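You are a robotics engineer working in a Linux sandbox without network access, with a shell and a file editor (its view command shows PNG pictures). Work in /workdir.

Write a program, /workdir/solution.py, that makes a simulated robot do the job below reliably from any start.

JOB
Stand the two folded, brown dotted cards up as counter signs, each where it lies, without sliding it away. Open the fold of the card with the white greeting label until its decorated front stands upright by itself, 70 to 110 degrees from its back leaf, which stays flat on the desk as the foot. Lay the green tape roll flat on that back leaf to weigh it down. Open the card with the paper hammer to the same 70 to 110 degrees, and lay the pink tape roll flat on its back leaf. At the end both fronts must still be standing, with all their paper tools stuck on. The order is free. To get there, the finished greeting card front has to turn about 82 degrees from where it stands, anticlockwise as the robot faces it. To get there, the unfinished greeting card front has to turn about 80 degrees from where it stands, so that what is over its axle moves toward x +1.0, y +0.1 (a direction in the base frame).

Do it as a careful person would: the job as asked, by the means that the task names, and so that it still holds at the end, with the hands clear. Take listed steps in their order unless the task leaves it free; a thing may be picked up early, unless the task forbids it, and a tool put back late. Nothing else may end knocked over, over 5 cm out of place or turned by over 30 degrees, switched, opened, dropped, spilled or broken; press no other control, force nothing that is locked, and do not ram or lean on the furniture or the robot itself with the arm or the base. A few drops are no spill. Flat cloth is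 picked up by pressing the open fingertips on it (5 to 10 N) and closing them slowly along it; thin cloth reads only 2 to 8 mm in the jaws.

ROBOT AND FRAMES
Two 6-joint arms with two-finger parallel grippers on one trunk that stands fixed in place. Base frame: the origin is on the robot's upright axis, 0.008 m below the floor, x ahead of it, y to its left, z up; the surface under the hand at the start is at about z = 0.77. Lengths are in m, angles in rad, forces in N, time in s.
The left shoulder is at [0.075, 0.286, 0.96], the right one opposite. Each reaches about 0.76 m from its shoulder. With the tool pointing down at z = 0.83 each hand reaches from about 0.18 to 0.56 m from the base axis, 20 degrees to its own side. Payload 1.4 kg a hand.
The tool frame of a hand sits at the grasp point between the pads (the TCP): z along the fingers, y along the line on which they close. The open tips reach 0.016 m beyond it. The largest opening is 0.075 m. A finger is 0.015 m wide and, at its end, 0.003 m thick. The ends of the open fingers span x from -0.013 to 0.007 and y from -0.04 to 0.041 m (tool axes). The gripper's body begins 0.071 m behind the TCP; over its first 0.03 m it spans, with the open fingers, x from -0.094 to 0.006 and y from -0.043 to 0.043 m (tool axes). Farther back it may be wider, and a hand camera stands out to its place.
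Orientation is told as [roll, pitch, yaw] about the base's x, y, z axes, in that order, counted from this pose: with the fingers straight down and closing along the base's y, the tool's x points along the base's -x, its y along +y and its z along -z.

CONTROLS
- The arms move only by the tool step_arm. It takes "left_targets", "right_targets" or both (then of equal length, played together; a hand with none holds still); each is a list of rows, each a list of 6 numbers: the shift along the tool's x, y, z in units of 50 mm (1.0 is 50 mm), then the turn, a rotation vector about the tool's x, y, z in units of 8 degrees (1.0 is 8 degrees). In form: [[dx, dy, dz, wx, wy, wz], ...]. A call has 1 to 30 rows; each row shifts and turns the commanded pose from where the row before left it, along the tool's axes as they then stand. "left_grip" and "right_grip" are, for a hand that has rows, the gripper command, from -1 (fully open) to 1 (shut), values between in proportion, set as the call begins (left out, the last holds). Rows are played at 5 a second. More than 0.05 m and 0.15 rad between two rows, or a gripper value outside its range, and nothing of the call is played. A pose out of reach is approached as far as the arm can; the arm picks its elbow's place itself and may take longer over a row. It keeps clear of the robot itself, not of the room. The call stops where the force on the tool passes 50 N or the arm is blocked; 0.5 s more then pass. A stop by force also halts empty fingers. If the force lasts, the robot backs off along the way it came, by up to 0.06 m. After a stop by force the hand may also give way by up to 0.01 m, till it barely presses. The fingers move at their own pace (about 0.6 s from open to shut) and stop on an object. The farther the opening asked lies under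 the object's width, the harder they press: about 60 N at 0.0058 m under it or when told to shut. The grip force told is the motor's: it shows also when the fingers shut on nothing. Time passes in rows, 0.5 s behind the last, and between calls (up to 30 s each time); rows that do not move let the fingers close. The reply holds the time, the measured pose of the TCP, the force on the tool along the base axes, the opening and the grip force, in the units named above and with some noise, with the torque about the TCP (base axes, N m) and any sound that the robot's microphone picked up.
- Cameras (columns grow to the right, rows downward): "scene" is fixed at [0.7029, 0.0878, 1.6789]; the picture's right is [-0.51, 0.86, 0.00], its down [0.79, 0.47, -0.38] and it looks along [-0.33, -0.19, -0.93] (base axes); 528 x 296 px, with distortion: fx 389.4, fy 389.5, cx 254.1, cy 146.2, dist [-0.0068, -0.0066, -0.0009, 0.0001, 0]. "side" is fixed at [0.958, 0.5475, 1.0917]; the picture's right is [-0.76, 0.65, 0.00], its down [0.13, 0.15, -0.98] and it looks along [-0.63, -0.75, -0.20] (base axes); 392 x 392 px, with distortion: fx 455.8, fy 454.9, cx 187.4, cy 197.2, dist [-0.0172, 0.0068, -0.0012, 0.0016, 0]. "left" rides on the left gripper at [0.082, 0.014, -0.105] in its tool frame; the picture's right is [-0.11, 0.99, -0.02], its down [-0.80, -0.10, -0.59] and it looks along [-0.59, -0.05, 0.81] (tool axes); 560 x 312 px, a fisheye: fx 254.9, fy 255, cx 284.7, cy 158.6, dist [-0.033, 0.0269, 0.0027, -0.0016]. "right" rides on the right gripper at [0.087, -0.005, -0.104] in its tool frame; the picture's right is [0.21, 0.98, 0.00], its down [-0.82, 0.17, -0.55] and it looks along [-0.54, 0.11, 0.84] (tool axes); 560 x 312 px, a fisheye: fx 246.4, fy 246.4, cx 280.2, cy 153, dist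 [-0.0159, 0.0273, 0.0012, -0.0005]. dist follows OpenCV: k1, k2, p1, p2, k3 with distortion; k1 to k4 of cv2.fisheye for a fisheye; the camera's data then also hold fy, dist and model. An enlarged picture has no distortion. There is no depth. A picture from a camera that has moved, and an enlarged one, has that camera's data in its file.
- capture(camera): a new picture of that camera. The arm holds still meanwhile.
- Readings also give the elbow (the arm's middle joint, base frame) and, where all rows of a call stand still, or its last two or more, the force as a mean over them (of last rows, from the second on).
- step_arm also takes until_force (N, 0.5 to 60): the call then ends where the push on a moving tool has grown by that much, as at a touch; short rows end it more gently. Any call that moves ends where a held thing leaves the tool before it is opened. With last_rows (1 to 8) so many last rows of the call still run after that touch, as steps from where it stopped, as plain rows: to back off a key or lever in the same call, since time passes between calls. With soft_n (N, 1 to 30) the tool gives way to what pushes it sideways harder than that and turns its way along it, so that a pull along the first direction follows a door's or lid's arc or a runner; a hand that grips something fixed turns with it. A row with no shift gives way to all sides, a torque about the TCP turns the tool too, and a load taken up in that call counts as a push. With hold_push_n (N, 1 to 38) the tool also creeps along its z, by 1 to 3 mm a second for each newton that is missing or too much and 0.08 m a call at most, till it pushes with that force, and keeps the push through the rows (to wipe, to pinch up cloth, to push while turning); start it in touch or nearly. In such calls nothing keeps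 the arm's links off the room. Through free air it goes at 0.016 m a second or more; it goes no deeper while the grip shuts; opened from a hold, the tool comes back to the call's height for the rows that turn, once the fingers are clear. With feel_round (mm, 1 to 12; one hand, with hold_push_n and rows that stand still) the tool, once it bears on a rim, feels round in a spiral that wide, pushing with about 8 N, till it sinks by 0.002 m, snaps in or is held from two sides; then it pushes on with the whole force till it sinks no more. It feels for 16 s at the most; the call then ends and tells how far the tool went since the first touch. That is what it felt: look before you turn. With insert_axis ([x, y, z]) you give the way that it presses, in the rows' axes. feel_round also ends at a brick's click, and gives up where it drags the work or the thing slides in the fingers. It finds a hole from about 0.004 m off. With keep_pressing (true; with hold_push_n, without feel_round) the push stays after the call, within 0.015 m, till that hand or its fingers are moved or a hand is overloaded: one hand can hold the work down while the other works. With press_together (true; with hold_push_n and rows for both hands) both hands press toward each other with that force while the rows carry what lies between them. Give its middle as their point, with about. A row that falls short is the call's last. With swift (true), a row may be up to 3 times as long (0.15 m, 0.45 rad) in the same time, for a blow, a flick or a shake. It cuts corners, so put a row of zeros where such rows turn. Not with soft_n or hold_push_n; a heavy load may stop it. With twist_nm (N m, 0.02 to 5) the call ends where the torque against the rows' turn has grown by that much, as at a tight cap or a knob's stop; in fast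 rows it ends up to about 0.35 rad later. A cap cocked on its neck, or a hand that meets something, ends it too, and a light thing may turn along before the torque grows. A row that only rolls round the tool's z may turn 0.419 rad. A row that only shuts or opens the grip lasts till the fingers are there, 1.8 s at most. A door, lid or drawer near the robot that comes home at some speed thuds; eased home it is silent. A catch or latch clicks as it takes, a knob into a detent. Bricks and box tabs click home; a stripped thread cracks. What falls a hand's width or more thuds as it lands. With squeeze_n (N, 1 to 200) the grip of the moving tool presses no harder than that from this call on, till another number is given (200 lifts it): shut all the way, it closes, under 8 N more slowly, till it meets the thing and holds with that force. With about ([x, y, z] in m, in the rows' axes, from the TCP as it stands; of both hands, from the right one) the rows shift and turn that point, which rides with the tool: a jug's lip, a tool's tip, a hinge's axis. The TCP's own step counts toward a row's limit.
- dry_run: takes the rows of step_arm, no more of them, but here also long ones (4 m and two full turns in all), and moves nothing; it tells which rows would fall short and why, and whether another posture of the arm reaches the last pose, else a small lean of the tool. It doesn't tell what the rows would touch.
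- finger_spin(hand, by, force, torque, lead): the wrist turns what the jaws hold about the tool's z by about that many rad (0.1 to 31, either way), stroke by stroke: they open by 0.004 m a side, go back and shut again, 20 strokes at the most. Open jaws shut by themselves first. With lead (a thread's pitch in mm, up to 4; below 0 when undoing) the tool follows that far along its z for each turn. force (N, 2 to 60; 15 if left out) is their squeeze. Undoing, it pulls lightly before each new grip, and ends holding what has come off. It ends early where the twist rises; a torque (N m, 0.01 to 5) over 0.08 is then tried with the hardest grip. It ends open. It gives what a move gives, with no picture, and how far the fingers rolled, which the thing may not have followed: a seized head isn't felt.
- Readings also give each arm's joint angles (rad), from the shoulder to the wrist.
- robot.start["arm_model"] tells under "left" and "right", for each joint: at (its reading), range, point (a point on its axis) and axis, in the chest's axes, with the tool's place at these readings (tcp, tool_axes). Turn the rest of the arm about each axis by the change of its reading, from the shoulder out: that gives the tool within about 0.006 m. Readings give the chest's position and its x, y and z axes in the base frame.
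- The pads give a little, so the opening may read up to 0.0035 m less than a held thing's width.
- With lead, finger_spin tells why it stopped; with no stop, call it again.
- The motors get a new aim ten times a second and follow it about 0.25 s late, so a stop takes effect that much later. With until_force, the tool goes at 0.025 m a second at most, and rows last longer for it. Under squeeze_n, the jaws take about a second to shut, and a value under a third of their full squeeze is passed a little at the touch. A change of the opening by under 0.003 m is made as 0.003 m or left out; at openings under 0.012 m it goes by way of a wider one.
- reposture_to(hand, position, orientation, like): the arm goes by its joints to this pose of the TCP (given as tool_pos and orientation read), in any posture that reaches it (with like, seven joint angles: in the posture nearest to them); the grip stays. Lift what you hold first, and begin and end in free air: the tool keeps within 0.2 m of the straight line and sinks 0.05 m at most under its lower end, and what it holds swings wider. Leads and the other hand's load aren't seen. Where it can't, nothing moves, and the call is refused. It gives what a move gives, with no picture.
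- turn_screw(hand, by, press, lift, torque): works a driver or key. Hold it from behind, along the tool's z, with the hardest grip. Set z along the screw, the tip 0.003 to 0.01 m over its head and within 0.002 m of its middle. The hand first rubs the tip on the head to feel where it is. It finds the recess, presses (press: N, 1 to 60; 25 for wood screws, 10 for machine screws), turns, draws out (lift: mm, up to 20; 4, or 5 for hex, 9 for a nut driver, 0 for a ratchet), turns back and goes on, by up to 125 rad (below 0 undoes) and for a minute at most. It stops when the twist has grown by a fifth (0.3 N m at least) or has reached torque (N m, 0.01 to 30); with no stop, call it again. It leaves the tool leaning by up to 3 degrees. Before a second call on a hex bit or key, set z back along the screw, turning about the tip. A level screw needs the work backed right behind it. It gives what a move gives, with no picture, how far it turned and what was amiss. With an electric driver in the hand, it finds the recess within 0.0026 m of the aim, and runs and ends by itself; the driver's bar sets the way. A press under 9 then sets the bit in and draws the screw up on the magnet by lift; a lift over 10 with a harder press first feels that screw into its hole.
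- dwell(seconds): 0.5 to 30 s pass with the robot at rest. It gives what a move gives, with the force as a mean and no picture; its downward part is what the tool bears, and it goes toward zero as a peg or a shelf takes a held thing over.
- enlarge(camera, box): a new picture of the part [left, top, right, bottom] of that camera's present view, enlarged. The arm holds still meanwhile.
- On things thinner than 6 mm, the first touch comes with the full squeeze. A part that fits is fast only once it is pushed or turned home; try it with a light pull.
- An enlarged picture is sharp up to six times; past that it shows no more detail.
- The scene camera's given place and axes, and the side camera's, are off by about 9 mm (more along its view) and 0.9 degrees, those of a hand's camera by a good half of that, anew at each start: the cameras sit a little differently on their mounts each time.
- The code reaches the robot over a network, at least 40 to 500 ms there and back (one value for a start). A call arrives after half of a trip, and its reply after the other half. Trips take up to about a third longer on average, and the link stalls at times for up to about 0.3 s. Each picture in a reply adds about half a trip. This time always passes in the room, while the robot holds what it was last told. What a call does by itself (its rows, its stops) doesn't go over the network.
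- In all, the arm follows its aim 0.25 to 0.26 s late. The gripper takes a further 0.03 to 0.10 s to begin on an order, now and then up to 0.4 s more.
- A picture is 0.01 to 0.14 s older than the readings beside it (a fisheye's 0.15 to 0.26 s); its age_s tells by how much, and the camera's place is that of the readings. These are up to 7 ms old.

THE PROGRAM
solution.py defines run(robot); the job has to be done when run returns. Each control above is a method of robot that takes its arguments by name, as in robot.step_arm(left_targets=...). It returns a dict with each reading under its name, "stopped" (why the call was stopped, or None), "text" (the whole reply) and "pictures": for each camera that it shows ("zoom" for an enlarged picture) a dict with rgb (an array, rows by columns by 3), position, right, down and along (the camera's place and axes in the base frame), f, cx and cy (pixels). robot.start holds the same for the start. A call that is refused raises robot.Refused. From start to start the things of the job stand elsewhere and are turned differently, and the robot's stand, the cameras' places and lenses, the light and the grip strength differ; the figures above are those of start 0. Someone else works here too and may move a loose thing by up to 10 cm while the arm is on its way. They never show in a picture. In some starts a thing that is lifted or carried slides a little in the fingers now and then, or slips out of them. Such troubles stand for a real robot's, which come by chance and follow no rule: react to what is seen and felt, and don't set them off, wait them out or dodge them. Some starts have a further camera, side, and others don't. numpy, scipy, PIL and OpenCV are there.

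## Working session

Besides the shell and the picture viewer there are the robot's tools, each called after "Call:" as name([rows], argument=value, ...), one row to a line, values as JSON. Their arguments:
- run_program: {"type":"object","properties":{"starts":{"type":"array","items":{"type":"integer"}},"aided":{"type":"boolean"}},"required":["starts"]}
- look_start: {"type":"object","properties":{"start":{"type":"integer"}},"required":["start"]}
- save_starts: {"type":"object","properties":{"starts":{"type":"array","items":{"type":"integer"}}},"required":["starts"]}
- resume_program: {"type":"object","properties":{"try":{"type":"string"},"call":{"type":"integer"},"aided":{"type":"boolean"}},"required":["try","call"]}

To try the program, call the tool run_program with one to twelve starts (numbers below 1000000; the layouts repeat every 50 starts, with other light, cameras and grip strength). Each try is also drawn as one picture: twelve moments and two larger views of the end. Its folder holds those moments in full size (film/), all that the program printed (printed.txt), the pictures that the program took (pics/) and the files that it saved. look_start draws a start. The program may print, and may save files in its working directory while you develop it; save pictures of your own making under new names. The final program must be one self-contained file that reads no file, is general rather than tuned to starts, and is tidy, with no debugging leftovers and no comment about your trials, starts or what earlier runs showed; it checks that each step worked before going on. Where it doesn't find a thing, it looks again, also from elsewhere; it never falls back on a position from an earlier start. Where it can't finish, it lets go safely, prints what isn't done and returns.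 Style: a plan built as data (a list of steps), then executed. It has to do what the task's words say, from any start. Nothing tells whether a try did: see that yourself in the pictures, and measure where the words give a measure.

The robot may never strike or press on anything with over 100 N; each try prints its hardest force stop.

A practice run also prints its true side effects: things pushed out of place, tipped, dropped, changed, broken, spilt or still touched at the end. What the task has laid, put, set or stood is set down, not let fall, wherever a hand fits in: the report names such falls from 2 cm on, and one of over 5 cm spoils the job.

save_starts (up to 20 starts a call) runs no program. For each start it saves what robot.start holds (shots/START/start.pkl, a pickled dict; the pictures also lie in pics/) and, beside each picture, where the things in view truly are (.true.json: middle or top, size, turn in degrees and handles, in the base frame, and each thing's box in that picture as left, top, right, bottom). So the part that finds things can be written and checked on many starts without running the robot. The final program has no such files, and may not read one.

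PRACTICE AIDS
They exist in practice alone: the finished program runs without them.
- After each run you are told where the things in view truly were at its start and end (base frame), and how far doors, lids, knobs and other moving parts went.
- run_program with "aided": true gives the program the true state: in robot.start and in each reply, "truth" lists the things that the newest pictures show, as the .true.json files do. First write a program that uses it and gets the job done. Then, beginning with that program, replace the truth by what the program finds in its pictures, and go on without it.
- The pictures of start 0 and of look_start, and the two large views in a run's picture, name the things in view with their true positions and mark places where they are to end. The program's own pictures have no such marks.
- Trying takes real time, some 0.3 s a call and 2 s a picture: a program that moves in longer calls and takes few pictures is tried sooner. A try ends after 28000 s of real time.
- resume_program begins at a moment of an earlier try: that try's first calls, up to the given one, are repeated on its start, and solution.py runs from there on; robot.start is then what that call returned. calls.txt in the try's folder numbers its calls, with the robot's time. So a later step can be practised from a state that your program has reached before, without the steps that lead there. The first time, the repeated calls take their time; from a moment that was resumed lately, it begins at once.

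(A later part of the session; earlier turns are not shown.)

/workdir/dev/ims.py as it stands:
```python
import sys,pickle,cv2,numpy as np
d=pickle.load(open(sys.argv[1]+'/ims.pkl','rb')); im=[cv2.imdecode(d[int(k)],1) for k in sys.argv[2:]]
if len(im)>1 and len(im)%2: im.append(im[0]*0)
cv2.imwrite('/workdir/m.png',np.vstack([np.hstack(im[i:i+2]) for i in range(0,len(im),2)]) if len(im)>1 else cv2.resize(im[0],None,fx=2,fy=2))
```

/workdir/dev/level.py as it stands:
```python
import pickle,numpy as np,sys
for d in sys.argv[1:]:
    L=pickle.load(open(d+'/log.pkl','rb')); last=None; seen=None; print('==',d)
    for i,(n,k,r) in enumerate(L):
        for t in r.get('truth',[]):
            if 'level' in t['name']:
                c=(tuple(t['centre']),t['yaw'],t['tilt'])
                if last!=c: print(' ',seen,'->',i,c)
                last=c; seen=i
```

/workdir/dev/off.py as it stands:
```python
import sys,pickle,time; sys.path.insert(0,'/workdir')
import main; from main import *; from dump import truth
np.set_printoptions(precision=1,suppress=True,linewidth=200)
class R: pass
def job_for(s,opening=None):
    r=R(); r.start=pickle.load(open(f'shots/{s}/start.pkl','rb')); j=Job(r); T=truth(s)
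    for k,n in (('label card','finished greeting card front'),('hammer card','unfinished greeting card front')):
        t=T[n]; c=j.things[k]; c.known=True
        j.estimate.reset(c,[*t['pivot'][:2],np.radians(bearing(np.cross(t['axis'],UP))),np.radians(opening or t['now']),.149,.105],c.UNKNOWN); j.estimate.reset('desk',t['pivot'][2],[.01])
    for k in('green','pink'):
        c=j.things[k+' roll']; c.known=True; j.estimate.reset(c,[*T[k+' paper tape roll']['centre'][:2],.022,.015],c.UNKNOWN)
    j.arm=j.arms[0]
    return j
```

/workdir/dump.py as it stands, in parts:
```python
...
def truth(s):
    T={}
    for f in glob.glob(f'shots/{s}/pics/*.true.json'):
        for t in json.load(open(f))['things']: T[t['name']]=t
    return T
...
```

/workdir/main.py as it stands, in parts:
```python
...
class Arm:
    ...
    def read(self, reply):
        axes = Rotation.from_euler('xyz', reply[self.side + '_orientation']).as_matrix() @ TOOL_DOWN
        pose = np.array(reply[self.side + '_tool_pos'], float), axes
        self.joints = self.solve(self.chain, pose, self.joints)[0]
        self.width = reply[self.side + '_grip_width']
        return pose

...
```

Call:
run_program(starts=[0,2,5,6,7,9,11,12], aided=true)

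```text
start 0: the program ran to its end; ended at 279 s after 129 calls; force stops 0; side effects: none; picture: runs/015_start0/film.png
truly, at the start (base frame, m): finished greeting card front middle [0.563, 0.021, 0.777], turned to 7.8 degrees (shut 0.0, open 120.0); green paper tape roll middle [0.332, 0.153, 0.777], turned -111.0 degrees; finished greeting card middle [0.562, 0.021, 0.77], turned -9.0 degrees; unfinished greeting card front middle [0.603, -0.182, 0.78], turned to 10.0 degrees (shut 0.0, open 120.0); pink paper tape roll middle [0.304, -0.215, 0.777], turned 176.0 degrees; unfinished greeting card middle [0.603, -0.182, 0.77], turned -87.0 degrees; paper spirit level middle [0.508, -0.164, 0.77], turned -85.0 degrees; long-nosed paper pliers middle [0.51, 0.028, 0.779], turned -9.0 degrees; red paper screwdriver middle [0.593, -0.181, 0.783], turned -87.0 degrees; grey paper spanner middle [0.58, -0.138, 0.784], turned -87.0 degrees; blue paper pliers middle [0.591, -0.231, 0.783], turned -87.0 degrees; paper clamp middle [0.552, 0.008, 0.781], turned -9.0 degrees; glued greeting label middle [0.559, 0.037, 0.776], turned 8.0 degrees; paper hammer middle [0.601, -0.137, 0.78], turned -87.0 degrees; white tag scrap middle [0.445, 0.341, 0.77], turned -120.0 degrees; happy birthday stamp block middle [0.464, -0.522, 0.784], turned -114.0 degrees
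truly, at the end (base frame, m): finished greeting card front middle [0.569, 0.077, 0.822], turned to 91.6 degrees (shut 0.0, open 120.0); green paper tape roll middle [0.565, 0.019, 0.777], turned -84.0 degrees; finished greeting card middle [0.562, 0.023, 0.77], turned -8.0 degrees; unfinished greeting card front middle [0.657, -0.178, 0.823], turned to 90.1 degrees (shut 0.0, open 120.0); pink paper tape roll middle [0.602, -0.181, 0.778], turned 132.0 degrees; unfinished greeting card middle [0.604, -0.181, 0.77], turned -87.0 degrees; narrow white card scrap middle [0.394, -0.551, 0.77], turned -92.0 degrees; happy birthday stamp block middle [0.464, -0.522, 0.784], turned -114.0 degrees; happy birthday cling stamp middle [0.464, -0.522, 0.772], turned -114.0 degrees; white tag scrap middle [0.445, 0.341, 0.77], turned -120.0 degrees; copper ink pad lid middle [0.457, -0.678, 0.785], turned to -0.0 degrees (shut 0.0, open 178.0); copper ink pad middle [0.458, -0.678, 0.776], turned -95.0 degrees; tag hole punch lever middle [0.553, 0.544, 0.814], turned to -0.0 degrees (shut 0.0, open 18.0); tag hole punch middle [0.554, 0.544, 0.787], turned -95.0 degrees; wide white card scrap middle [0.382, -0.791, 0.77], turned -99.0 degrees; circle punch lever middle [0.596, 0.439, 0.814], turned to -0.0 degrees (shut 0.0, open 18.0)
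truly, parts that move: finished greeting card front turns from 0 (shut) to 120 (open) degrees: 7.8 at the start, 7.7 to 92.7 on the way, 91.6 at the end; unfinished greeting card front turns from 0 (shut) to 120 (open) degrees: 10 at the start, 9.9 to 90.7 on the way, 90.1 at the end; tag hole punch lever turns from 0 (shut) to 18 (open) degrees: -0 at the start, -0 to -0 on the way, -0 at the end; circle punch lever turns from 0 (shut) to 18 (open) degrees: -0 at the start, -0 to -0 on the way, -0 at the end; copper ink pad lid turns from 0 (shut) to 178 (open) degrees: -0 at the start, -0 to -0 on the way, -0 at the end

start 2: the program ran to its end; ended at 292 s after 128 calls; force stops 0; side effects: none; picture: runs/015_start2/film.png
truly, at the start (base frame, m): finished greeting card front middle [0.563, 0.114, 0.761], turned to 7.8 degrees (shut 0.0, open 120.0); green paper tape roll middle [0.376, 0.169, 0.76], turned -176.0 degrees; finished greeting card middle [0.563, 0.114, 0.753], turned -3.0 degrees; unfinished greeting card front middle [0.624, -0.084, 0.763], turned to 10.0 degrees (shut 0.0, open 120.0); pink paper tape roll middle [0.371, -0.181, 0.76], turned 79.0 degrees; unfinished greeting card middle [0.623, -0.084, 0.753], turned -81.0 degrees; long-nosed paper pliers middle [0.51, 0.115, 0.762], turned -3.0 degrees; glued greeting label middle [0.557, 0.13, 0.759], turned 14.0 degrees; white tag scrap middle [0.468, 0.398, 0.753], turned -74.0 degrees; paper clamp middle [0.554, 0.1, 0.764], turned -3.0 degrees; paper spirit level middle [0.527, -0.075, 0.753], turned -79.0 degrees; glued yellow paper screwdriver middle [0.599, 0.124, 0.76], turned -3.0 degrees; red paper pliers middle [0.614, 0.098, 0.764], turned -3.0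 degrees; blue card panel middle [0.614, 0.339, 0.753], turned -93.0 degrees; red paper screwdriver middle [0.613, -0.085, 0.766], turned -81.0 degrees; grey paper spanner middle [0.596, -0.042, 0.768], turned -81.0 degrees
truly, at the end (base frame, m): 
truly, parts that move: finished greeting card front turns from 0 (shut) to 120 (open) degrees: 7.8 at the start, 7.8 to 90.2 on the way, 88.7 at the end; unfinished greeting card front turns from 0 (shut) to 120 (open) degrees: 10 at the start, 9.9 to 90.3 on the way, 89.8 at the end; circle punch lever turns from 0 (shut) to 18 (open) degrees: -0 at the start, -0 to -0 on the way, -0 at the end; tag hole punch lever turns from 0 (shut) to 18 (open) degrees: -0 at the start, -0 to -0 on the way, -0 at the end

start 5: the program ran to its end; ended at 279 s after 136 calls; force stops 0; side effects: none; picture: runs/015_start5/film.png
truly, at the start (base frame, m): finished greeting card front middle [0.554, 0.056, 0.773], turned to 7.8 degrees (shut 0.0, open 120.0); green paper tape roll middle [0.275, 0.002, 0.773], turned 129.0 degrees; finished greeting card middle [0.554, 0.056, 0.765], turned -10.0 degrees; unfinished greeting card front middle [0.591, -0.148, 0.775], turned to 10.0 degrees (shut 0.0, open 120.0); pink paper tape roll middle [0.337, -0.209, 0.773], turned -29.0 degrees; unfinished greeting card middle [0.59, -0.148, 0.766], turned -88.0 degrees; paper spirit level middle [0.496, -0.128, 0.766], turned -86.0 degrees; red paper screwdriver middle [0.58, -0.147, 0.778], turned -88.0 degrees; blue paper pliers middle [0.577, -0.196, 0.779], turned -88.0 degrees; long-nosed paper pliers middle [0.502, 0.064, 0.774], turned -10.0 degrees; grey paper spanner middle [0.568, -0.103,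 0.78], turned -88.0 degrees; paper hammer middle [0.589, -0.103, 0.776], turned -88.0 degrees; paper clamp middle [0.544, 0.044, 0.776], turned -10.0 degrees; narrow white card scrap middle [0.374, -0.513, 0.765], turned -93.0 degrees; bone folder middle [0.597, -0.342, 0.768], turned -143.0 degrees; glued greeting label middle [0.551, 0.072, 0.771], turned 7.0 degrees
truly, at the end (base frame, m): finished greeting card front middle [0.561, 0.11, 0.818], turned to 91.1 degrees (shut 0.0, open 120.0); green paper tape roll middle [0.554, 0.052, 0.773], turned 140.0 degrees; finished greeting card middle [0.552, 0.057, 0.765], turned -10.0 degrees; unfinished greeting card front middle [0.645, -0.144, 0.818], turned to 86.3 degrees (shut 0.0, open 120.0); pink paper tape roll middle [0.592, -0.144, 0.773], turned -103.0 degrees; unfinished greeting card middle [0.595, -0.145, 0.766], turned -88.0 degrees; narrow white card scrap middle [0.374, -0.513, 0.765], turned -93.0 degrees; happy birthday stamp block middle [0.46, -0.514, 0.779], turned -95.0 degrees; happy birthday cling stamp middle [0.46, -0.514, 0.768], turned -95.0 degrees; copper ink pad lid middle [0.434, -0.64, 0.78], turned to -0.0 degrees (shut 0.0, open 178.0); copper ink pad middle [0.435, -0.64, 0.772], turned -96.0 degrees; circle punch lever middle [0.545, 0.489, 0.809], turned to -0.0 degrees (shut 0.0, open 18.0); wide white card scrap middle [0.357, -0.752, 0.765], turned -100.0 degrees; white tag scrap middle [0.505, 0.383, 0.765], turned -37.0 degrees; glue stick cap middle [0.451, -0.763, 0.84], turned -96.0 degrees; tag hole punch lever middle [0.555, 0.579, 0.809], turned to -0.0 degrees (shut 0.0, open 18.0)
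truly, parts that move: finished greeting card front turns from 0 (shut) to 120 (open) degrees: 7.8 at the start, 7.8 to 91.5 on the way, 91.1 at the end; unfinished greeting card front turns from 0 (shut) to 120 (open) degrees: 10 at the start, 10 to 89.9 on the way, 86.3 at the end; circle punch lever turns from 0 (shut) to 18 (open) degrees: -0 at the start, -0 to -0 on the way, -0 at the end; tag hole punch lever turns from 0 (shut) to 18 (open) degrees: -0 at the start, -0 to -0 on the way, -0 at the end; copper ink pad lid turns from 0 (shut) to 178 (open) degrees: -0 at the start, -0 to -0 on the way, -0 at the end
weigh hammer card pink roll - a thing is not where it was

start 6: the program ran to its end; ended at 262 s after 128 calls; force stops 0; side effects: none; picture: runs/015_start6/film.png
truly, at the start (base frame, m): finished greeting card front middle [0.519, 0.136, 0.76], turned to 7.8 degrees (shut 0.0, open 120.0); green paper tape roll middle [0.338, 0.191, 0.759], turned -23.0 degrees; finished greeting card middle [0.519, 0.135, 0.752], turned 2.0 degrees; unfinished greeting card front middle [0.599, -0.055, 0.762], turned to 10.0 degrees (shut 0.0, open 120.0); pink paper tape roll middle [0.357, -0.06, 0.759], turned -72.0 degrees; unfinished greeting card middle [0.598, -0.055, 0.752], turned -75.0 degrees; circle punch lever middle [0.417, 0.515, 0.796], turned to -0.0 degrees (shut 0.0, open 18.0); circle punch middle [0.418, 0.515, 0.77], turned -61.0 degrees; white tag scrap middle [0.422, 0.433, 0.752], turned -78.0 degrees; tag hole punch lever middle [0.406, 0.646, 0.796], turned to -0.0 degrees (shut 0.0, open 18.0); paper spirit level middle [0.502, -0.056, 0.752], turned -74.0 degrees; tag hole punch middle [0.407,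 0.646, 0.77], turned -84.0 degrees; red paper screwdriver middle [0.589, -0.057, 0.765], turned -75.0 degrees; grey paper spanner middle [0.568, -0.017, 0.767], turned -75.0 degrees; blue paper pliers middle [0.596, -0.105, 0.766], turned -75.0 degrees; paper hammer middle [0.587, -0.012, 0.762], turned -75.0 degrees
truly, at the end (base frame, m): finished greeting card front middle [0.508, 0.189, 0.805], turned to 87.8 degrees (shut 0.0, open 120.0); green paper tape roll middle [0.512, 0.132, 0.76], turned -5.0 degrees; finished greeting card middle [0.511, 0.138, 0.752], turned 3.0 degrees; unfinished greeting card front middle [0.652, -0.04, 0.805], turned to 90.8 degrees (shut 0.0, open 120.0); pink paper tape roll middle [0.598, -0.055, 0.76], turned -97.0 degrees; unfinished greeting card middle [0.6, -0.054, 0.752], turned -75.0 degrees; circle punch lever middle [0.417, 0.515, 0.796], turned to -0.0 degrees (shut 0.0, open 18.0); circle punch middle [0.418, 0.515, 0.77], turned -61.0 degrees; tag hole punch lever middle [0.406, 0.646, 0.796], turned to -0.0 degrees (shut 0.0, open 18.0); white tag scrap middle [0.422, 0.433, 0.752], turned -78.0 degrees; tag hole punch middle [0.407, 0.646, 0.77], turned -84.0 degrees; narrow white card scrap middle [0.467, -0.459, 0.752], turned -81.0 degrees; happy birthday stamp block middle [0.538, -0.422, 0.766], turned -79.0 degrees; happy birthday cling stamp middle [0.538, -0.422, 0.754], turned -79.0 degrees; copper ink pad lid middle [0.554, -0.57, 0.767], turned to -0.0 degrees (shut 0.0, open 178.0); green card panel middle [0.524, 0.634, 0.752], turned -79.0 degrees
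truly, parts that move: finished greeting card front turns from 0 (shut) to 120 (open) degrees: 7.8 at the start, 7.8 to 88.5 on the way, 87.8 at the end; unfinished greeting card front turns from 0 (shut) to 120 (open) degrees: 10 at the start, 9.9 to 91 on the way, 90.8 at the end; circle punch lever turns from 0 (shut) to 18 (open) degrees: -0 at the start, -0 to -0 on the way, -0 at the end; tag hole punch lever turns from 0 (shut) to 18 (open) degrees: -0 at the start, -0 to -0 on the way, -0 at the end; copper ink pad lid turns from 0 (shut) to 178 (open) degrees: -0 at the start, -0 to -0 on the way, -0 at the end

start 7: the program ran to its end; ended at 246 s after 129 calls; force stops 0; side effects: none; picture: runs/015_start7/film.png
truly, at the start (base frame, m): finished greeting card front middle [0.543, 0.14, 0.76], turned to 7.8 degrees (shut 0.0, open 120.0); green paper tape roll middle [0.324, 0.176, 0.759], turned 35.0 degrees; finished greeting card middle [0.543, 0.14, 0.752], turned -2.0 degrees; unfinished greeting card front middle [0.608, -0.056, 0.762], turned to 10.0 degrees (shut 0.0, open 120.0); pink paper tape roll middle [0.349, 0.079, 0.759], turned 157.0 degrees; unfinished greeting card middle [0.607, -0.057, 0.752], turned -80.0 degrees; long-nosed paper pliers middle [0.49, 0.14, 0.761], turned -2.0 degrees; glued greeting label middle [0.538, 0.156, 0.758], turned 15.0 degrees; paper spirit level middle [0.511, -0.05, 0.752], turned -78.0 degrees; paper clamp middle [0.535, 0.126, 0.763], turned -2.0 degrees; glued yellow paper screwdriver middle [0.579, 0.151, 0.759], turned -2.0 degrees; red paper pliers middle [0.594, 0.125, 0.763], turned -2.0 degrees; red paper screwdriver middle [0.598, -0.057, 0.765], turned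 -80.0 degrees; grey paper spanner middle [0.58, -0.016, 0.766], turned -80.0 degrees; white tag scrap middle [0.429, 0.465, 0.752], turned -139.0 degrees; blue paper pliers middle [0.602, -0.106, 0.766], turned -80.0 degrees
truly, at the end (base frame, m): finished greeting card front middle [0.546, 0.19, 0.805], turned to 89.4 degrees (shut 0.0, open 120.0); green paper tape roll middle [0.546, 0.132, 0.76], turned 47.0 degrees; finished greeting card middle [0.544, 0.138, 0.752], turned -2.0 degrees; unfinished greeting card front middle [0.662, -0.046, 0.805], turned to 91.8 degrees (shut 0.0, open 120.0); pink paper tape roll middle [0.609, -0.057, 0.76], turned 119.0 degrees; unfinished greeting card middle [0.609, -0.056, 0.752], turned -80.0 degrees; white tag scrap middle [0.429, 0.465, 0.752], turned -139.0 degrees; narrow white card scrap middle [0.445, -0.449, 0.752], turned -85.0 degrees; tag hole punch lever middle [0.47, 0.658, 0.796], turned to -0.0 degrees (shut 0.0, open 18.0); circle punch lever middle [0.525, 0.538, 0.796], turned to -0.0 degrees (shut 0.0, open 18.0); happy birthday stamp block middle [0.51, -0.437, 0.766], turned -94.0 degrees; tag hole punch middle [0.471, 0.658, 0.77], turned -88.0 degrees; happy birthday cling stamp middle [0.51, -0.437, 0.754], turned -94.0 degrees; circle punch middle [0.526, 0.538, 0.77], turned -108.0 degrees; copper ink pad lid middle [0.523, -0.566, 0.767], turned to -0.0 degrees (shut 0.0, open 178.0); copper ink pad middle [0.524, -0.566, 0.758], turned -88.0 degrees
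truly, parts that move: finished greeting card front turns from 0 (shut) to 120 (open) degrees: 7.8 at the start, 7.8 to 90.1 on the way, 89.4 at the end; unfinished greeting card front turns from 0 (shut) to 120 (open) degrees: 10 at the start, 10 to 93.3 on the way, 91.8 at the end; tag hole punch lever turns from 0 (shut) to 18 (open) degrees: -0 at the start, -0 to -0 on the way, -0 at the end; circle punch lever turns from 0 (shut) to 18 (open) degrees: -0 at the start, -0 to -0 on the way, -0 at the end; copper ink pad lid turns from 0 (shut) to 178 (open) degrees: -0 at the start, -0 to -0 on the way, -0 at the end

start 9: the program ran to its end; ended at 249 s after 129 calls; force stops 0; side effects: none; picture: runs/015_start9/film.png
truly, at the start (base frame, m): finished greeting card front middle [0.541, 0.051, 0.775], turned to 7.8 degrees (shut 0.0, open 120.0); green paper tape roll middle [0.419, 0.112, 0.774], turned 16.0 degrees; finished greeting card middle [0.541, 0.051, 0.767], turned 2.0 degrees; unfinished greeting card front middle [0.621, -0.14, 0.777], turned to 10.0 degrees (shut 0.0, open 120.0); pink paper tape roll middle [0.274, -0.102, 0.774], turned 157.0 degrees; unfinished greeting card middle [0.62, -0.14, 0.767], turned -75.0 degrees; long-nosed paper pliers middle [0.489, 0.047, 0.776], turned 2.0 degrees; glued greeting label middle [0.535, 0.066, 0.773], turned 20.0 degrees; paper spirit level middle [0.524, -0.141, 0.767], turned -74.0 degrees; paper clamp middle [0.534, 0.037, 0.778], turned 2.0 degrees; glued yellow paper screwdriver middle [0.576, 0.065, 0.774], turned 2.0 degrees; white tag scrap middle [0.34, 0.384, 0.767], turned -78.0 degrees; grey paper spanner middle [0.59, -0.101, 0.782], turned -75.0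 degrees; red paper pliers middle [0.594, 0.04, 0.778], turned 2.0 degrees; red paper screwdriver middle [0.611, -0.141, 0.78], turned -75.0 degrees; blue card panel middle [0.571, 0.28, 0.767], turned -88.0 degrees
truly, at the end (base frame, m): 
truly, parts that move: finished greeting card front turns from 0 (shut) to 120 (open) degrees: 7.8 at the start, 7.8 to 92.1 on the way, 92.1 at the end; unfinished greeting card front turns from 0 (shut) to 120 (open) degrees: 10 at the start, 10 to 93.1 on the way, 92.7 at the end; tag hole punch lever turns from 0 (shut) to 18 (open) degrees: -0 at the start, -0 to -0 on the way, -0 at the end; circle punch lever turns from 0 (shut) to 18 (open) degrees: -0 at the start, -0 to -0 on the way, -0 at the end; press crank turns from 0 (shut) to 360 (open) degrees: 0 at the start, 0 to 0 on the way, 0 at the end

start 11: the program ran to its end; ended at 301 s after 149 calls; force stops 0; side effects: none; picture: runs/015_start11/film.png
truly, at the start (base frame, m): finished greeting card front middle [0.499, 0.167, 0.778], turned to 7.8 degrees (shut 0.0, open 120.0); green paper tape roll middle [0.259, 0.212, 0.778], turned 170.0 degrees; finished greeting card middle [0.499, 0.167, 0.77], turned -1.0 degrees; unfinished greeting card front middle [0.569, -0.028, 0.78], turned to 10.0 degrees (shut 0.0, open 120.0); pink paper tape roll middle [0.201, -0.036, 0.778], turned 25.0 degrees; unfinished greeting card middle [0.568, -0.028, 0.77], turned -78.0 degrees; long-nosed paper pliers middle [0.446, 0.166, 0.779], turned -1.0 degrees; glued greeting label middle [0.493, 0.182, 0.776], turned 17.0 degrees; paper clamp middle [0.491, 0.153, 0.781], turned -1.0 degrees; paper spirit level middle [0.472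, -0.024, 0.77], turned -77.0 degrees; glued yellow paper screwdriver middle [0.535, 0.179, 0.777], turned -1.0 degrees; red paper screwdriver middle [0.559, -0.029, 0.783], turned -78.0 degrees; red paper pliers middle [0.551, 0.153, 0.781], turned -1.0 degrees; grey paper spanner middle [0.54, 0.012, 0.785], turned -78.0 degrees; blue paper pliers middle [0.564, -0.078, 0.784], turned -78.0 degrees; white tag scrap middle [0.339, 0.483, 0.77], turned -31.0 degrees
truly, at the end (base frame, m): finished greeting card front middle [0.498, 0.216, 0.823], turned to 88.3 degrees (shut 0.0, open 120.0); green paper tape roll middle [0.5, 0.159, 0.778], turned 159.0 degrees; finished greeting card middle [0.498, 0.164, 0.77], turned 0.0 degrees; unfinished greeting card front middle [0.622, -0.017, 0.823], turned to 91.8 degrees (shut 0.0, open 120.0); pink paper tape roll middle [0.564, -0.026, 0.778], turned -167.0 degrees; unfinished greeting card middle [0.569, -0.028, 0.77], turned -78.0 degrees; white tag scrap middle [0.339, 0.483, 0.77], turned -31.0 degrees; narrow white card scrap middle [0.416, -0.424, 0.77], turned -84.0 degrees; circle punch middle [0.419, 0.593, 0.788], turned -87.0 degrees; tag hole punch lever middle [0.413, 0.683, 0.814], turned to -0.0 degrees (shut 0.0, open 18.0); tag hole punch middle [0.414, 0.683, 0.788], turned -87.0 degrees; copper ink pad lid middle [0.496, -0.54, 0.785], turned to -0.0 degrees (shut 0.0, open 178.0); copper ink pad middle [0.497, -0.54, 0.777], turned -87.0 degrees; wide white card scrap middle [0.439, -0.663, 0.77], turned -91.0 degrees; happy birthday stamp block middle [0.482, -0.367, 0.784], turned -60.0 degrees; happy birthday cling stamp middle [0.482, -0.367, 0.773], turned -60.0 degrees
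truly, parts that move: finished greeting card front turns from 0 (shut) to 120 (open) degrees: 7.8 at the start, 7.7 to 89 on the way, 88.3 at the end; unfinished greeting card front turns from 0 (shut) to 120 (open) degrees: 10 at the start, 10 to 92 on the way, 91.8 at the end; circle punch lever turns from 0 (shut) to 18 (open) degrees: -0 at the start, -0 to -0 on the way, -0 at the end; tag hole punch lever turns from 0 (shut) to 18 (open) degrees: -0 at the start, -0 to -0 on the way, -0 at the end; press crank turns from 0 (shut) to 360 (open) degrees: 0 at the start, 0 to 0 on the way, 0 at the end; copper ink pad lid turns from 0 (shut) to 178 (open) degrees: -0 at the start, -0 to -0 on the way, -0 at the end

start 12: the program ran to its end; ended at 254 s after 128 calls; force stops 0; side effects: none; picture: runs/015_start12/film.png
truly, at the start (base frame, m): finished greeting card front middle [0.508, 0.038, 0.778], turned to 7.8 degrees (shut 0.0, open 120.0); green paper tape roll middle [0.297, 0.134, 0.778], turned -173.0 degrees; finished greeting card middle [0.507, 0.037, 0.771], turned -6.0 degrees; unfinished greeting card front middle [0.558, -0.163, 0.78], turned to 10.0 degrees (shut 0.0, open 120.0); pink paper tape roll middle [0.341, -0.025, 0.778], turned 136.0 degrees; unfinished greeting card middle [0.557, -0.163, 0.771], turned -84.0 degrees; long-nosed paper pliers middle [0.455, 0.042, 0.78], turned -6.0 degrees; glued greeting label middle [0.503, 0.054, 0.777], turned 11.0 degrees; paper clamp middle [0.498, 0.025, 0.781], turned -6.0 degrees; paper spirit level middle [0.462, -0.149, 0.771], turned -82.0 degrees; glued yellow paper screwdriver middle [0.544, 0.046, 0.778], turned -6.0 degrees; grey paper spanner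 middle [0.533, -0.12, 0.785], turned -84.0 degrees; red paper screwdriver middle [0.548, -0.163, 0.784], turned -84.0 degrees; red paper pliers middle [0.558, 0.019, 0.781], turned -6.0 degrees; blue paper pliers middle [0.548, -0.213, 0.784], turned -84.0 degrees; paper hammer middle [0.553, -0.118, 0.781], turned -84.0 degrees
truly, at the end (base frame, m): finished greeting card front middle [0.511, 0.09, 0.823], turned to 90.7 degrees (shut 0.0, open 120.0); green paper tape roll middle [0.507, 0.032, 0.778], turned -151.0 degrees; finished greeting card middle [0.506, 0.037, 0.771], turned -6.0 degrees; unfinished greeting card front middle [0.612, -0.157, 0.824], turned to 92.2 degrees (shut 0.0, open 120.0); pink paper tape roll middle [0.555, -0.164, 0.778], turned 98.0 degrees; unfinished greeting card middle [0.558, -0.163, 0.771], turned -84.0 degrees; circle punch lever middle [0.418, 0.463, 0.815], turned to -0.0 degrees (shut 0.0, open 18.0); narrow white card scrap middle [0.367, -0.542, 0.771], turned -89.0 degrees; circle punch middle [0.419, 0.462, 0.788], turned -130.0 degrees; happy birthday stamp block middle [0.438, -0.489, 0.784], turned -105.0 degrees; happy birthday cling stamp middle [0.438, -0.489, 0.773], turned -105.0 degrees; tag hole punch lever middle [0.473, 0.559, 0.815], turned to -0.0 degrees (shut 0.0, open 18.0); tag hole punch middle [0.474, 0.559, 0.788], turned -92.0 degrees; copper ink pad lid middle [0.436, -0.665, 0.786], turned to -0.0 degrees (shut 0.0, open 178.0); copper ink pad middle [0.437, -0.665, 0.777], turned -92.0 degrees; white tag scrap middle [0.474, 0.349, 0.771], turned -50.0 degrees
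truly, parts that move: finished greeting card front turns from 0 (shut) to 120 (open) degrees: 7.8 at the start, 7.8 to 91.2 on the way, 90.7 at the end; unfinished greeting card front turns from 0 (shut) to 120 (open) degrees: 10 at the start, 10 to 92.9 on the way, 92.2 at the end; circle punch lever turns from 0 (shut) to 18 (open) degrees: -0 at the start, -0 to -0 on the way, -0 at the end; tag hole punch lever turns from 0 (shut) to 18 (open) degrees: -0 at the start, -0 to -0 on the way, -0 at the end; copper ink pad lid turns from 0 (shut) to 178 (open) degrees: -0 at the start, -0 to -0 on the way, -0 at the end
```

```bash
cd /workdir; python3 dev/drift.py runs/015* | grep -E "==|total|T[0-9]"; python3 dev/drift.py runs/015_start6 runs/015_start5; python3 dev/level.py runs/015* | grep -v None; grep -hE "choose stand" runs/015_start6/dbg.txt;  grep -E "False|\['[^]]*,[^]]*\]|\['0\.7" runs/015*/dbg.txt | cut -c1-200
```

```text
== runs/015_start0
  total hammer 2 mm 0.0 deg open 90.1
  total label 3 mm 1.7 deg open 91.6
== runs/015_start11
  total hammer 0 mm 0.0 deg open 91.8
  total label 3 mm 0.6 deg open 88.3
== runs/015_start12
  total hammer 1 mm 0.0 deg open 92.2
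  total label 2 mm 0.5 deg open 90.7
== runs/015_start2
  total hammer 2 mm -0.6 deg open 89.8
  total label 4 mm 0.5 deg open 88.7
== runs/015_start5
  total hammer 6 mm -0.6 deg open 86.3
  total label 3 mm 0.7 deg open 91.1
== runs/015_start6
h stand #38 57: (0,0|57) (1,-0|54) (1,-0|64) (0,0|91 T2) (0,0|91)
  total hammer 3 mm 0.5 deg open 90.8
  total label 9 mm 1.1 deg open 87.8
== runs/015_start7
  total hammer 2 mm 0.0 deg open 91.8
  total label 2 mm 0.6 deg open 89.4
== runs/015_start9
h stand #39 59: (0,0|59) (1,-0|56) (1,-0|65) (0,0|93 T1) (0,0|93)
  total hammer 1 mm 0.0 deg open 92.7
  total label 3 mm 1.1 deg open 92.1
== runs/015_start6
h stand #23 10: (0,0|10) (1,1|33) (2,0|55) (1,1|57)
h stand #38 57: (0,0|57) (1,-0|54) (1,-0|64) (0,0|91 T2) (0,0|91)
l stand #51 8: (0,0|8) (2,-1|8) (1,2|30) (1,3|51) (1,4|52) (1,4|53)
l stand #66 53: (0,0|53) (0,0|52) (-1,2|57) (1,5|88) (1,6|88)
l set_down #92 88: (-0,-1|88)
h set_down #113 91: (1,1|91)
  total hammer 3 mm 0.5 deg open 90.8
  total label 9 mm 1.1 deg open 87.8
== runs/015_start5
h stand #23 10: (0,0|10) (1,-0|10) (1,-0|35) (3,1|58) (3,1|59)
h stand #38 59: (0,0|59) (0,0|56) (2,-0|57) (3,-0|90)
l stand #51 8: (0,0|8) (2,-1|8) (1,0|31) (2,2|52) (2,2|54) (2,2|56)
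l stand #66 56: (0,0|56) (0,0|55) (-1,-1|57) (-1,-1|92) (0,0|91)
l set_down #92 91: (0,0|91)
h set_down #121 90: (0,0|90) (0,1|86)
  total hammer 6 mm -0.6 deg open 86.3
  total label 3 mm 0.7 deg open 91.1
== runs/015_start0
== runs/015_start11
== runs/015_start12
== runs/015_start2
== runs/015_start5
== runs/015_start6
== runs/015_start7
== runs/015_start9
  choose stand right [(0, 0, 53, 90, 'pin 94.5')] gap 18.6 leeway 0.35 elbow 1.96
  choose stand right [(0, 0, 49, 90, 'pin 53.1')] gap 24.9 leeway 0.34 elbow 1.66
  choose stand right [(0, 0, 57, 90, 'pin 98.4')] gap 12.2 leeway 0.60 elbow 0.75
  choose stand right [(0, -10, 49, 90, 'pin 52.3')] gap 24.9 leeway 0.52 elbow 0.56
runs/015_start11/dbg.txt:  #117 see label card True ['0.70/47/27'] xy [491.3 222.2] yaw 89.8 open 87.7 size [150.4 105.8] | true [498. 217. 771.] yaw 90.0 open 88.3 desk 772.8
runs/015_start11/dbg.txt:  #140 see label card False ['0.57/80/6', '0.55/80/3', 'x80', 'x94', 'x83', 'x100', 'x103', 'x77', '0.41/83/91', 'x86'] xy [491.6 219.2] yaw 89.6 open 87.4 size [150.2 105.7] 
runs/015_start11/dbg.txt:  #142 see label card True ['0.62/94/11', '0.92/99/3'] xy [503.  225.5] yaw 90.3 open 88.4 size [150.3 105.7] | true [498. 217. 771.] yaw 90.0 open 88.3 desk 771.1
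runs/015_start11/dbg.txt:  #144 see green roll False ['x36', 'x36'] [500.9 164.9  22.1  14.9] | true [500. 159. 778.] tilt 0 desk 771.0
runs/015_start5/dbg.txt:  #104 see pink roll True ['x36', 'x36', 'x33', '1.00/22/2'] [ 270.  -218.4   22.1   14.7] | true [ 268. -215.  773.] tilt 0 desk 764.8
```

View /workdir/runs/015_start2/film.png

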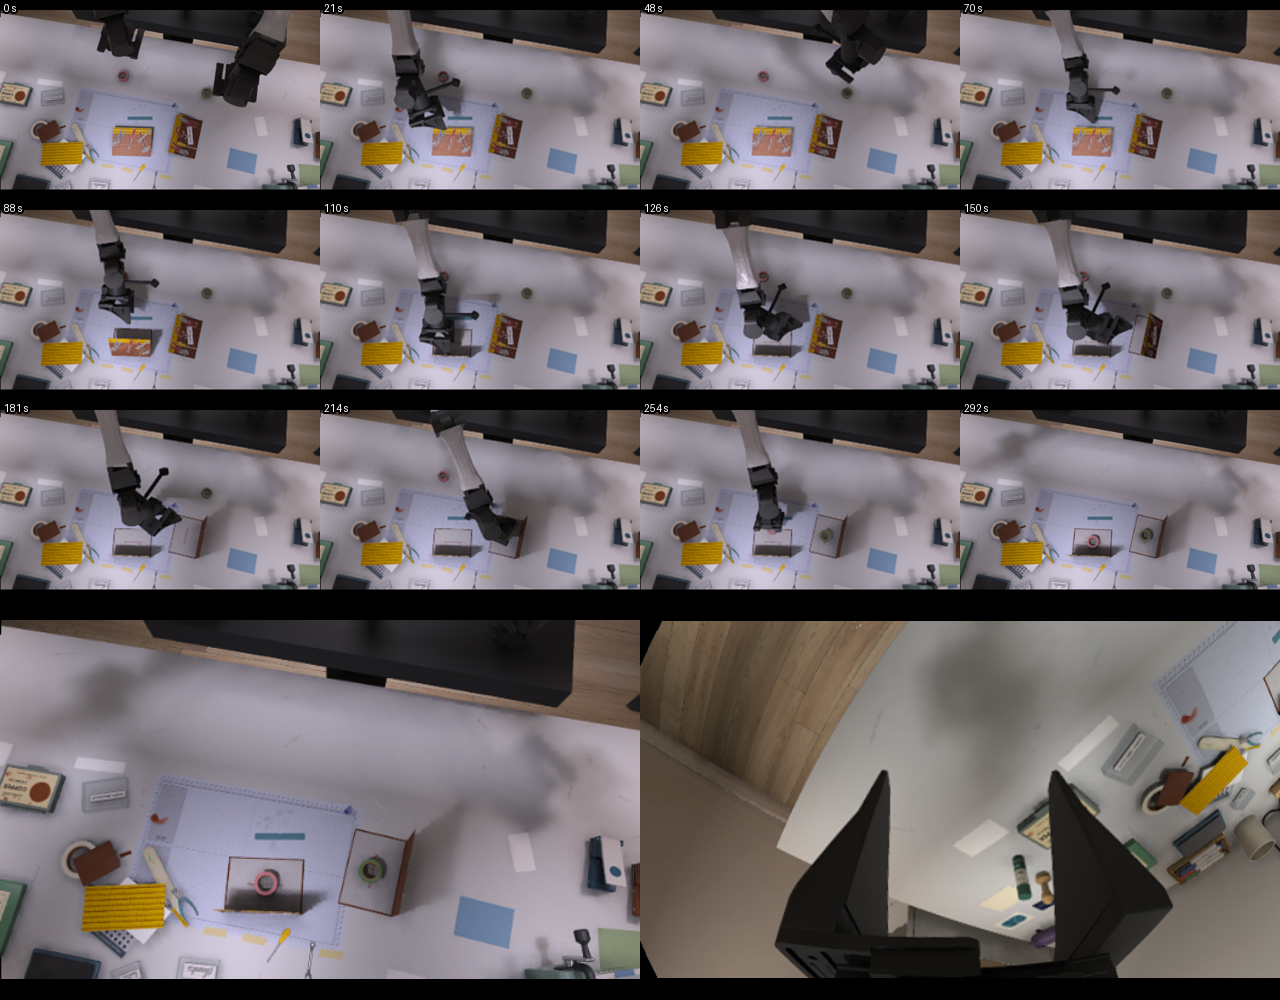

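```bash
cd /workdir && grep -n "" runs/015_start11/dbg.txt | sed -n '/#10[0-9] see pink/,$p' | grep -v None | cut -c1-215; python3 dev/ims.py runs/015_start11 117 140 142 144; grep -A8 "#121 set_down" runs/015_start5/dbg.txt | cut -c1-150
```

```text
91:  #103 see pink roll True ['1.00/36/1'] [202.5 -25.5  22.1  15.1] | true [201. -36. 778.] tilt 0 desk 771.4
92:#103 weigh cpu 12
93:  choose plan_transfer right [40.0, 0.0, 0.057, 0.0] gap 36.9 leeway 1.21 elbow 1.46
95:  choose plan_transfer right [45.0, 0.0, 0.057, 0.0] gap 29.5 leeway 1.22 elbow 1.59
97:  choose plan_transfer right [32.0, 0.0, 0.057, 0.0] gap 21.6 leeway 1.12 elbow 1.21
99:  choose plan_transfer right [49.0, 0.0, 0.057, 0.0] gap 19.6 leeway 1.14 elbow 1.68
100:  choose pick_azimuth right [152.574] gap 9.3 leeway 0.05 elbow 2.02
102:  choose plan_transfer left [40.0, 0.0, 0.057, 0.0] gap 36.9 leeway 0.80 elbow 0.84
104:  choose plan_transfer left [45.0, 0.0, 0.057, 0.0] gap 32.6 leeway 0.92 elbow 1.01
106:  choose plan_transfer left [49.0, 0.0, 0.057, 0.0] gap 21.8 leeway 0.86 elbow 1.12
107:  choose pick_azimuth left [-156.368] gap 11.8 leeway 0.06 elbow 1.71
108:  choose carry_route left [0.0] gap 28.0 leeway 0.03 elbow 1.32
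109:#103 park cpu 12
110:#104 calibrate cpu 12
111:  #107 see hammer card True ['1.00/70/8'] xy [623.1  -8.9] yaw 12.0 open 91.5 size [148.5 106.1] | true [620. -17. 771.] yaw 11.5 open 91.9 desk 770.6
112:  #109 see label card True ['1.00/85/3'] xy [498.6 227.4] yaw 90.2 open 88.4 size [150.9 105.9] | true [498. 217. 771.] yaw 90.0 open 88.3 desk 769.9
113:  #111 see hammer card True ['0.96/95/10'] xy [621.7 -12.7] yaw 12.1 open 91.7 size [148.2 105.8] | true [620. -17. 771.] yaw 11.5 open 91.9 desk 770.5
114:  #113 see label card True ['0.84/95/1'] xy [498.7 222.6] yaw 90.1 open 88.5 size [150.8 105.9] | true [498. 217. 771.] yaw 90.0 open 88.3 desk 771.4
115:  #115 see hammer card True ['0.97/73/1'] xy [621.8 -12.6] yaw 11.8 open 91.9 size [148.2 105.7] | true [620. -17. 771.] yaw 11.5 open 91.9 desk 771.0
116:  #117 see label card True ['0.70/47/27'] xy [491.3 222.2] yaw 89.8 open 87.7 size [150.4 105.8] | true [498. 217. 771.] yaw 90.0 open 88.3 desk 772.8
117:  tips True [-5.2  6.4 -9.1] -> [-4.7  3.  -3.7] off [-0.2  0.2 -0.7  0.1 -1.3 -5.7]
118:#117 pick cpu 14
119:  #120 see pink roll True ['1.00/36/6'] [199.3 -32.4  21.9  15.3] | true [201. -36. 778.] tilt 0 desk 771.2
120:    #121 line err [ 0.4 -1.   0.8] tip h 22.7 w 75.1 Fz 0.6 
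121:  #122 see pink roll True ['0.89/36/1'] [199.3 -32.1  21.8  15.5] | true [201. -36. 778.] tilt 0 desk 771.2
122:    #123 line err [-1.9  0.9  0. ] tip h 1.9 w 75.1 Fz 1.2 
123:  choose carry_route left [0.0] gap 28.3 leeway 0.15 elbow 1.28
124:    #126 line err [ 2.2 -1.2  2. ] tip h 31.8 w 43.5 Fz -2.2 
125:    #128 line err [-0.5  0.9 -0.9] tip h 29.0 w 43.5 Fz 0.0 [620. -17.] 91.9/0
126:  #129 see hammer card True ['0.99/74/1'] xy [619.3 -12.1] yaw 11.7 open 92.3 size [147.7 105.2] | true [620. -17. 771.] yaw 11.5 open 91.9 desk 771.1
127:    #130 line err [1.4 1.  0.7] tip h 12.8 w 43.5 Fz 0.7 [620. -17.] 91.9/0
128:#130 set_down cpu 15
129:    #131 line err [-0.1  1.9  0.4] tip h 0.9 w 43.5 Fz 1.9 [620. -17.] 91.9/0
130:    #133 line err [ 0.  2. -2.] tip h 27.7 w 62.4 Fz -2.0 [620. -17.] 91.8/0
131:    #134 line err [-1.5 -1.5 -1.3] tip h 28.7 w 62.4 Fz -1.6 [620. -17.] 91.8/0
132:  #136 see hammer card True ['1.00/80/3'] xy [621.1 -12.5] yaw 11.9 open 92.6 size [147.8 105.3] | true [620. -17. 771.] yaw 11.5 open 91.8 desk 771.1
133:  #136 see pink roll True ['1.00/36/1'] [564.2 -22.1  22.   15.5] | true [564. -26. 778.] tilt 0 desk 770.9
134:  #138 see hammer card True ['1.00/79/0'] xy [620.3 -12.6] yaw 11.9 open 92.5 size [147.7 105.2] | true [620. -17. 771.] yaw 11.5 open 91.8 desk 770.9
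135:  #140 see label card False ['0.57/80/6', '0.55/80/3', 'x80', 'x94', 'x83', 'x100', 'x103', 'x77', '0.41/83/91', 'x86'] xy [491.6 219.2] yaw 89.6 open 87.4 size [150.2 105.7] | true [498. 217. 771.] yaw 90.0 ope
136:  #142 see label card True ['0.62/94/11', '0.92/99/3'] xy [503.  225.5] yaw 90.3 open 88.4 size [150.3 105.7] | true [498. 217. 771.] yaw 90.0 open 88.3 desk 771.1
137:  #144 see label card True ['0.85/79/5'] xy [501.6 222.4] yaw 90.1 open 88.3 size [150.2 105.7] | true [498. 217. 771.] yaw 90.0 open 88.3 desk 771.0
138:  #144 see green roll False ['x36', 'x36'] [500.9 164.9  22.1  14.9] | true [500. 159. 778.] tilt 0 desk 771.0
139:  #146 see green roll True ['0.97/36/1'] [501.5 163.8  22.1  14.9] | true [500. 159. 778.] tilt 0 desk 771.0
140:  #148 see hammer card True ['1.00/81/2'] xy [619.9 -13.8] yaw 11.7 open 92.2 size [147.6 105.3] | true [620. -17. 771.] yaw 11.5 open 91.8 desk 771.0
141:  #148 see pink roll True ['0.86/36/1'] [563.8 -22.9  22.   15.6] | true [564. -26. 778.] tilt 0 desk 771.0
142:#148 park cpu 19
#121 set_down cpu 13
    #122 line err [ 0.1  0.2 -0.5] tip h 0.1 w 41.8 Fz 2.8 [ 648. -145.] 89.7/0
    #124 line err [ 0.8 -0.5 -3.1] tip h 27.0 w 61.7 Fz -2.3 [ 648. -144.] 86.3/0
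    #125 line err [-0.6  0.7  0.9] tip h 31.0 w 61.7 Fz -0.9 [ 648. -144.] 86.3/0
  #127 see hammer card True ['0.98/94/17'] xy [ 650.1 -142.6] yaw 2.5 open 88.0 size [148.1 105.7] | true [ 648. -144.  766.] yaw 1.7 open 86.3 desk 7
  #127 see pink roll True ['1.00/36/0'] [ 595.3 -143.4   22.2   14.8] | true [ 592. -144.  773.] tilt 0 desk 764.2
  #129 see hammer card True ['1.00/94/4'] xy [ 650.7 -142.8] yaw 2.4 open 87.2 size [148.1 105.6] | true [ 648. -144.  766.] yaw 1.7 open 86.3 desk 76
  #131 see label card True ['1.00/97/1'] xy [558.9 111.5] yaw 81.2 open 91.2 size [150.8 105.9] | true [561. 109. 766.] yaw 80.3 open 91.1 desk 764.1
  #133 see label card True ['1.00/97/0'] xy [558.8 111.2] yaw 81.3 open 91.2 size [150.7 105.9] | true [561. 109. 766.] yaw 80.3 open 91.1 desk 764.2
```

View /workdir/m.png

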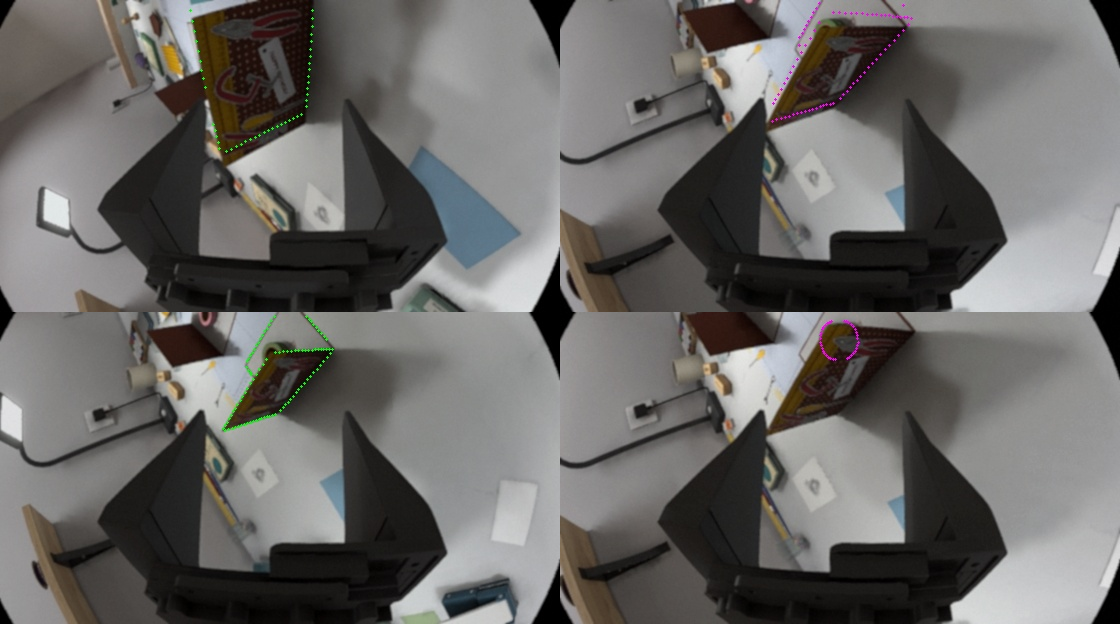

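```bash
cd /workdir && grep -ohE "see [a-z]+ [a-z]+ True \[.*'\]" runs/0{08,09,12,14,15}*/dbg.txt | python3 -c "
import sys,re
n=0
for l in sys.stdin:
    m,k,s=map(float,re.findall(r\"'([\d.]+)/(\d+)/(\d+)'\",l)[-1]); n+=1
    if m<0.7+s/200+.03: print(l.strip())
print(n)"
python3 - <<'E'
exec(open('/workdir/dev/off.py').read())
for s in range(20):
    j=job_for(s); c=j.things['label card']; h=j.things['hammer card']; T=truth(s)
    print(s,'yaw %.0f'%c.yaw,(c.middle+h.middle)[:2]*500,[T[n+' paper tape roll']['tilt'] for n in('green','pink')],end=' | ')
E
```

```text
see label card True ['0.73/48/27']
see label card True ['0.70/47/27']
1047
0 yaw 81 [582.6 -80.5] [0, 0] | 1 yaw 47 [ 642.  -104.6] [0, 0] | 2 yaw 87 [593.   14.6] [0, 0] | 3 yaw 89 [535.5  25.5] [0, 0] | 4 yaw 45 [ 615.9 -168.9] [0, 0] | 5 yaw 80 [571.5 -46.4] [0, 0] | 6 yaw 92 [558.6  40.2] [0, 0] | 7 yaw 88 [575.1  41.5] [0, 0] | 8 yaw 92 [608.3  17. ] [0, 0] | 9 yaw 92 [580.6 -44.8] [0, 0] | 10 yaw 82 [592.2 -10.1] [0, 0] | 11 yaw 89 [534.   69.5] [0, 0] | 12 yaw 84 [532. -63.] [0, 0] | 13 yaw 92 [538.2  85. ] [0, 0] | 14 yaw 87 [575.3 -21.2] [0, 0] | 15 yaw 91 [531.1  14.5] [0, 0] | 16 yaw 82 [615.1 -12.3] [0, 0] | 17 yaw 88 [572.6   9.3] [0, 0] | 18 yaw 88 [580.1  -1.5] [0, 0] | 19 yaw 88 [558.6 -17. ] [0, 0] | 
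```

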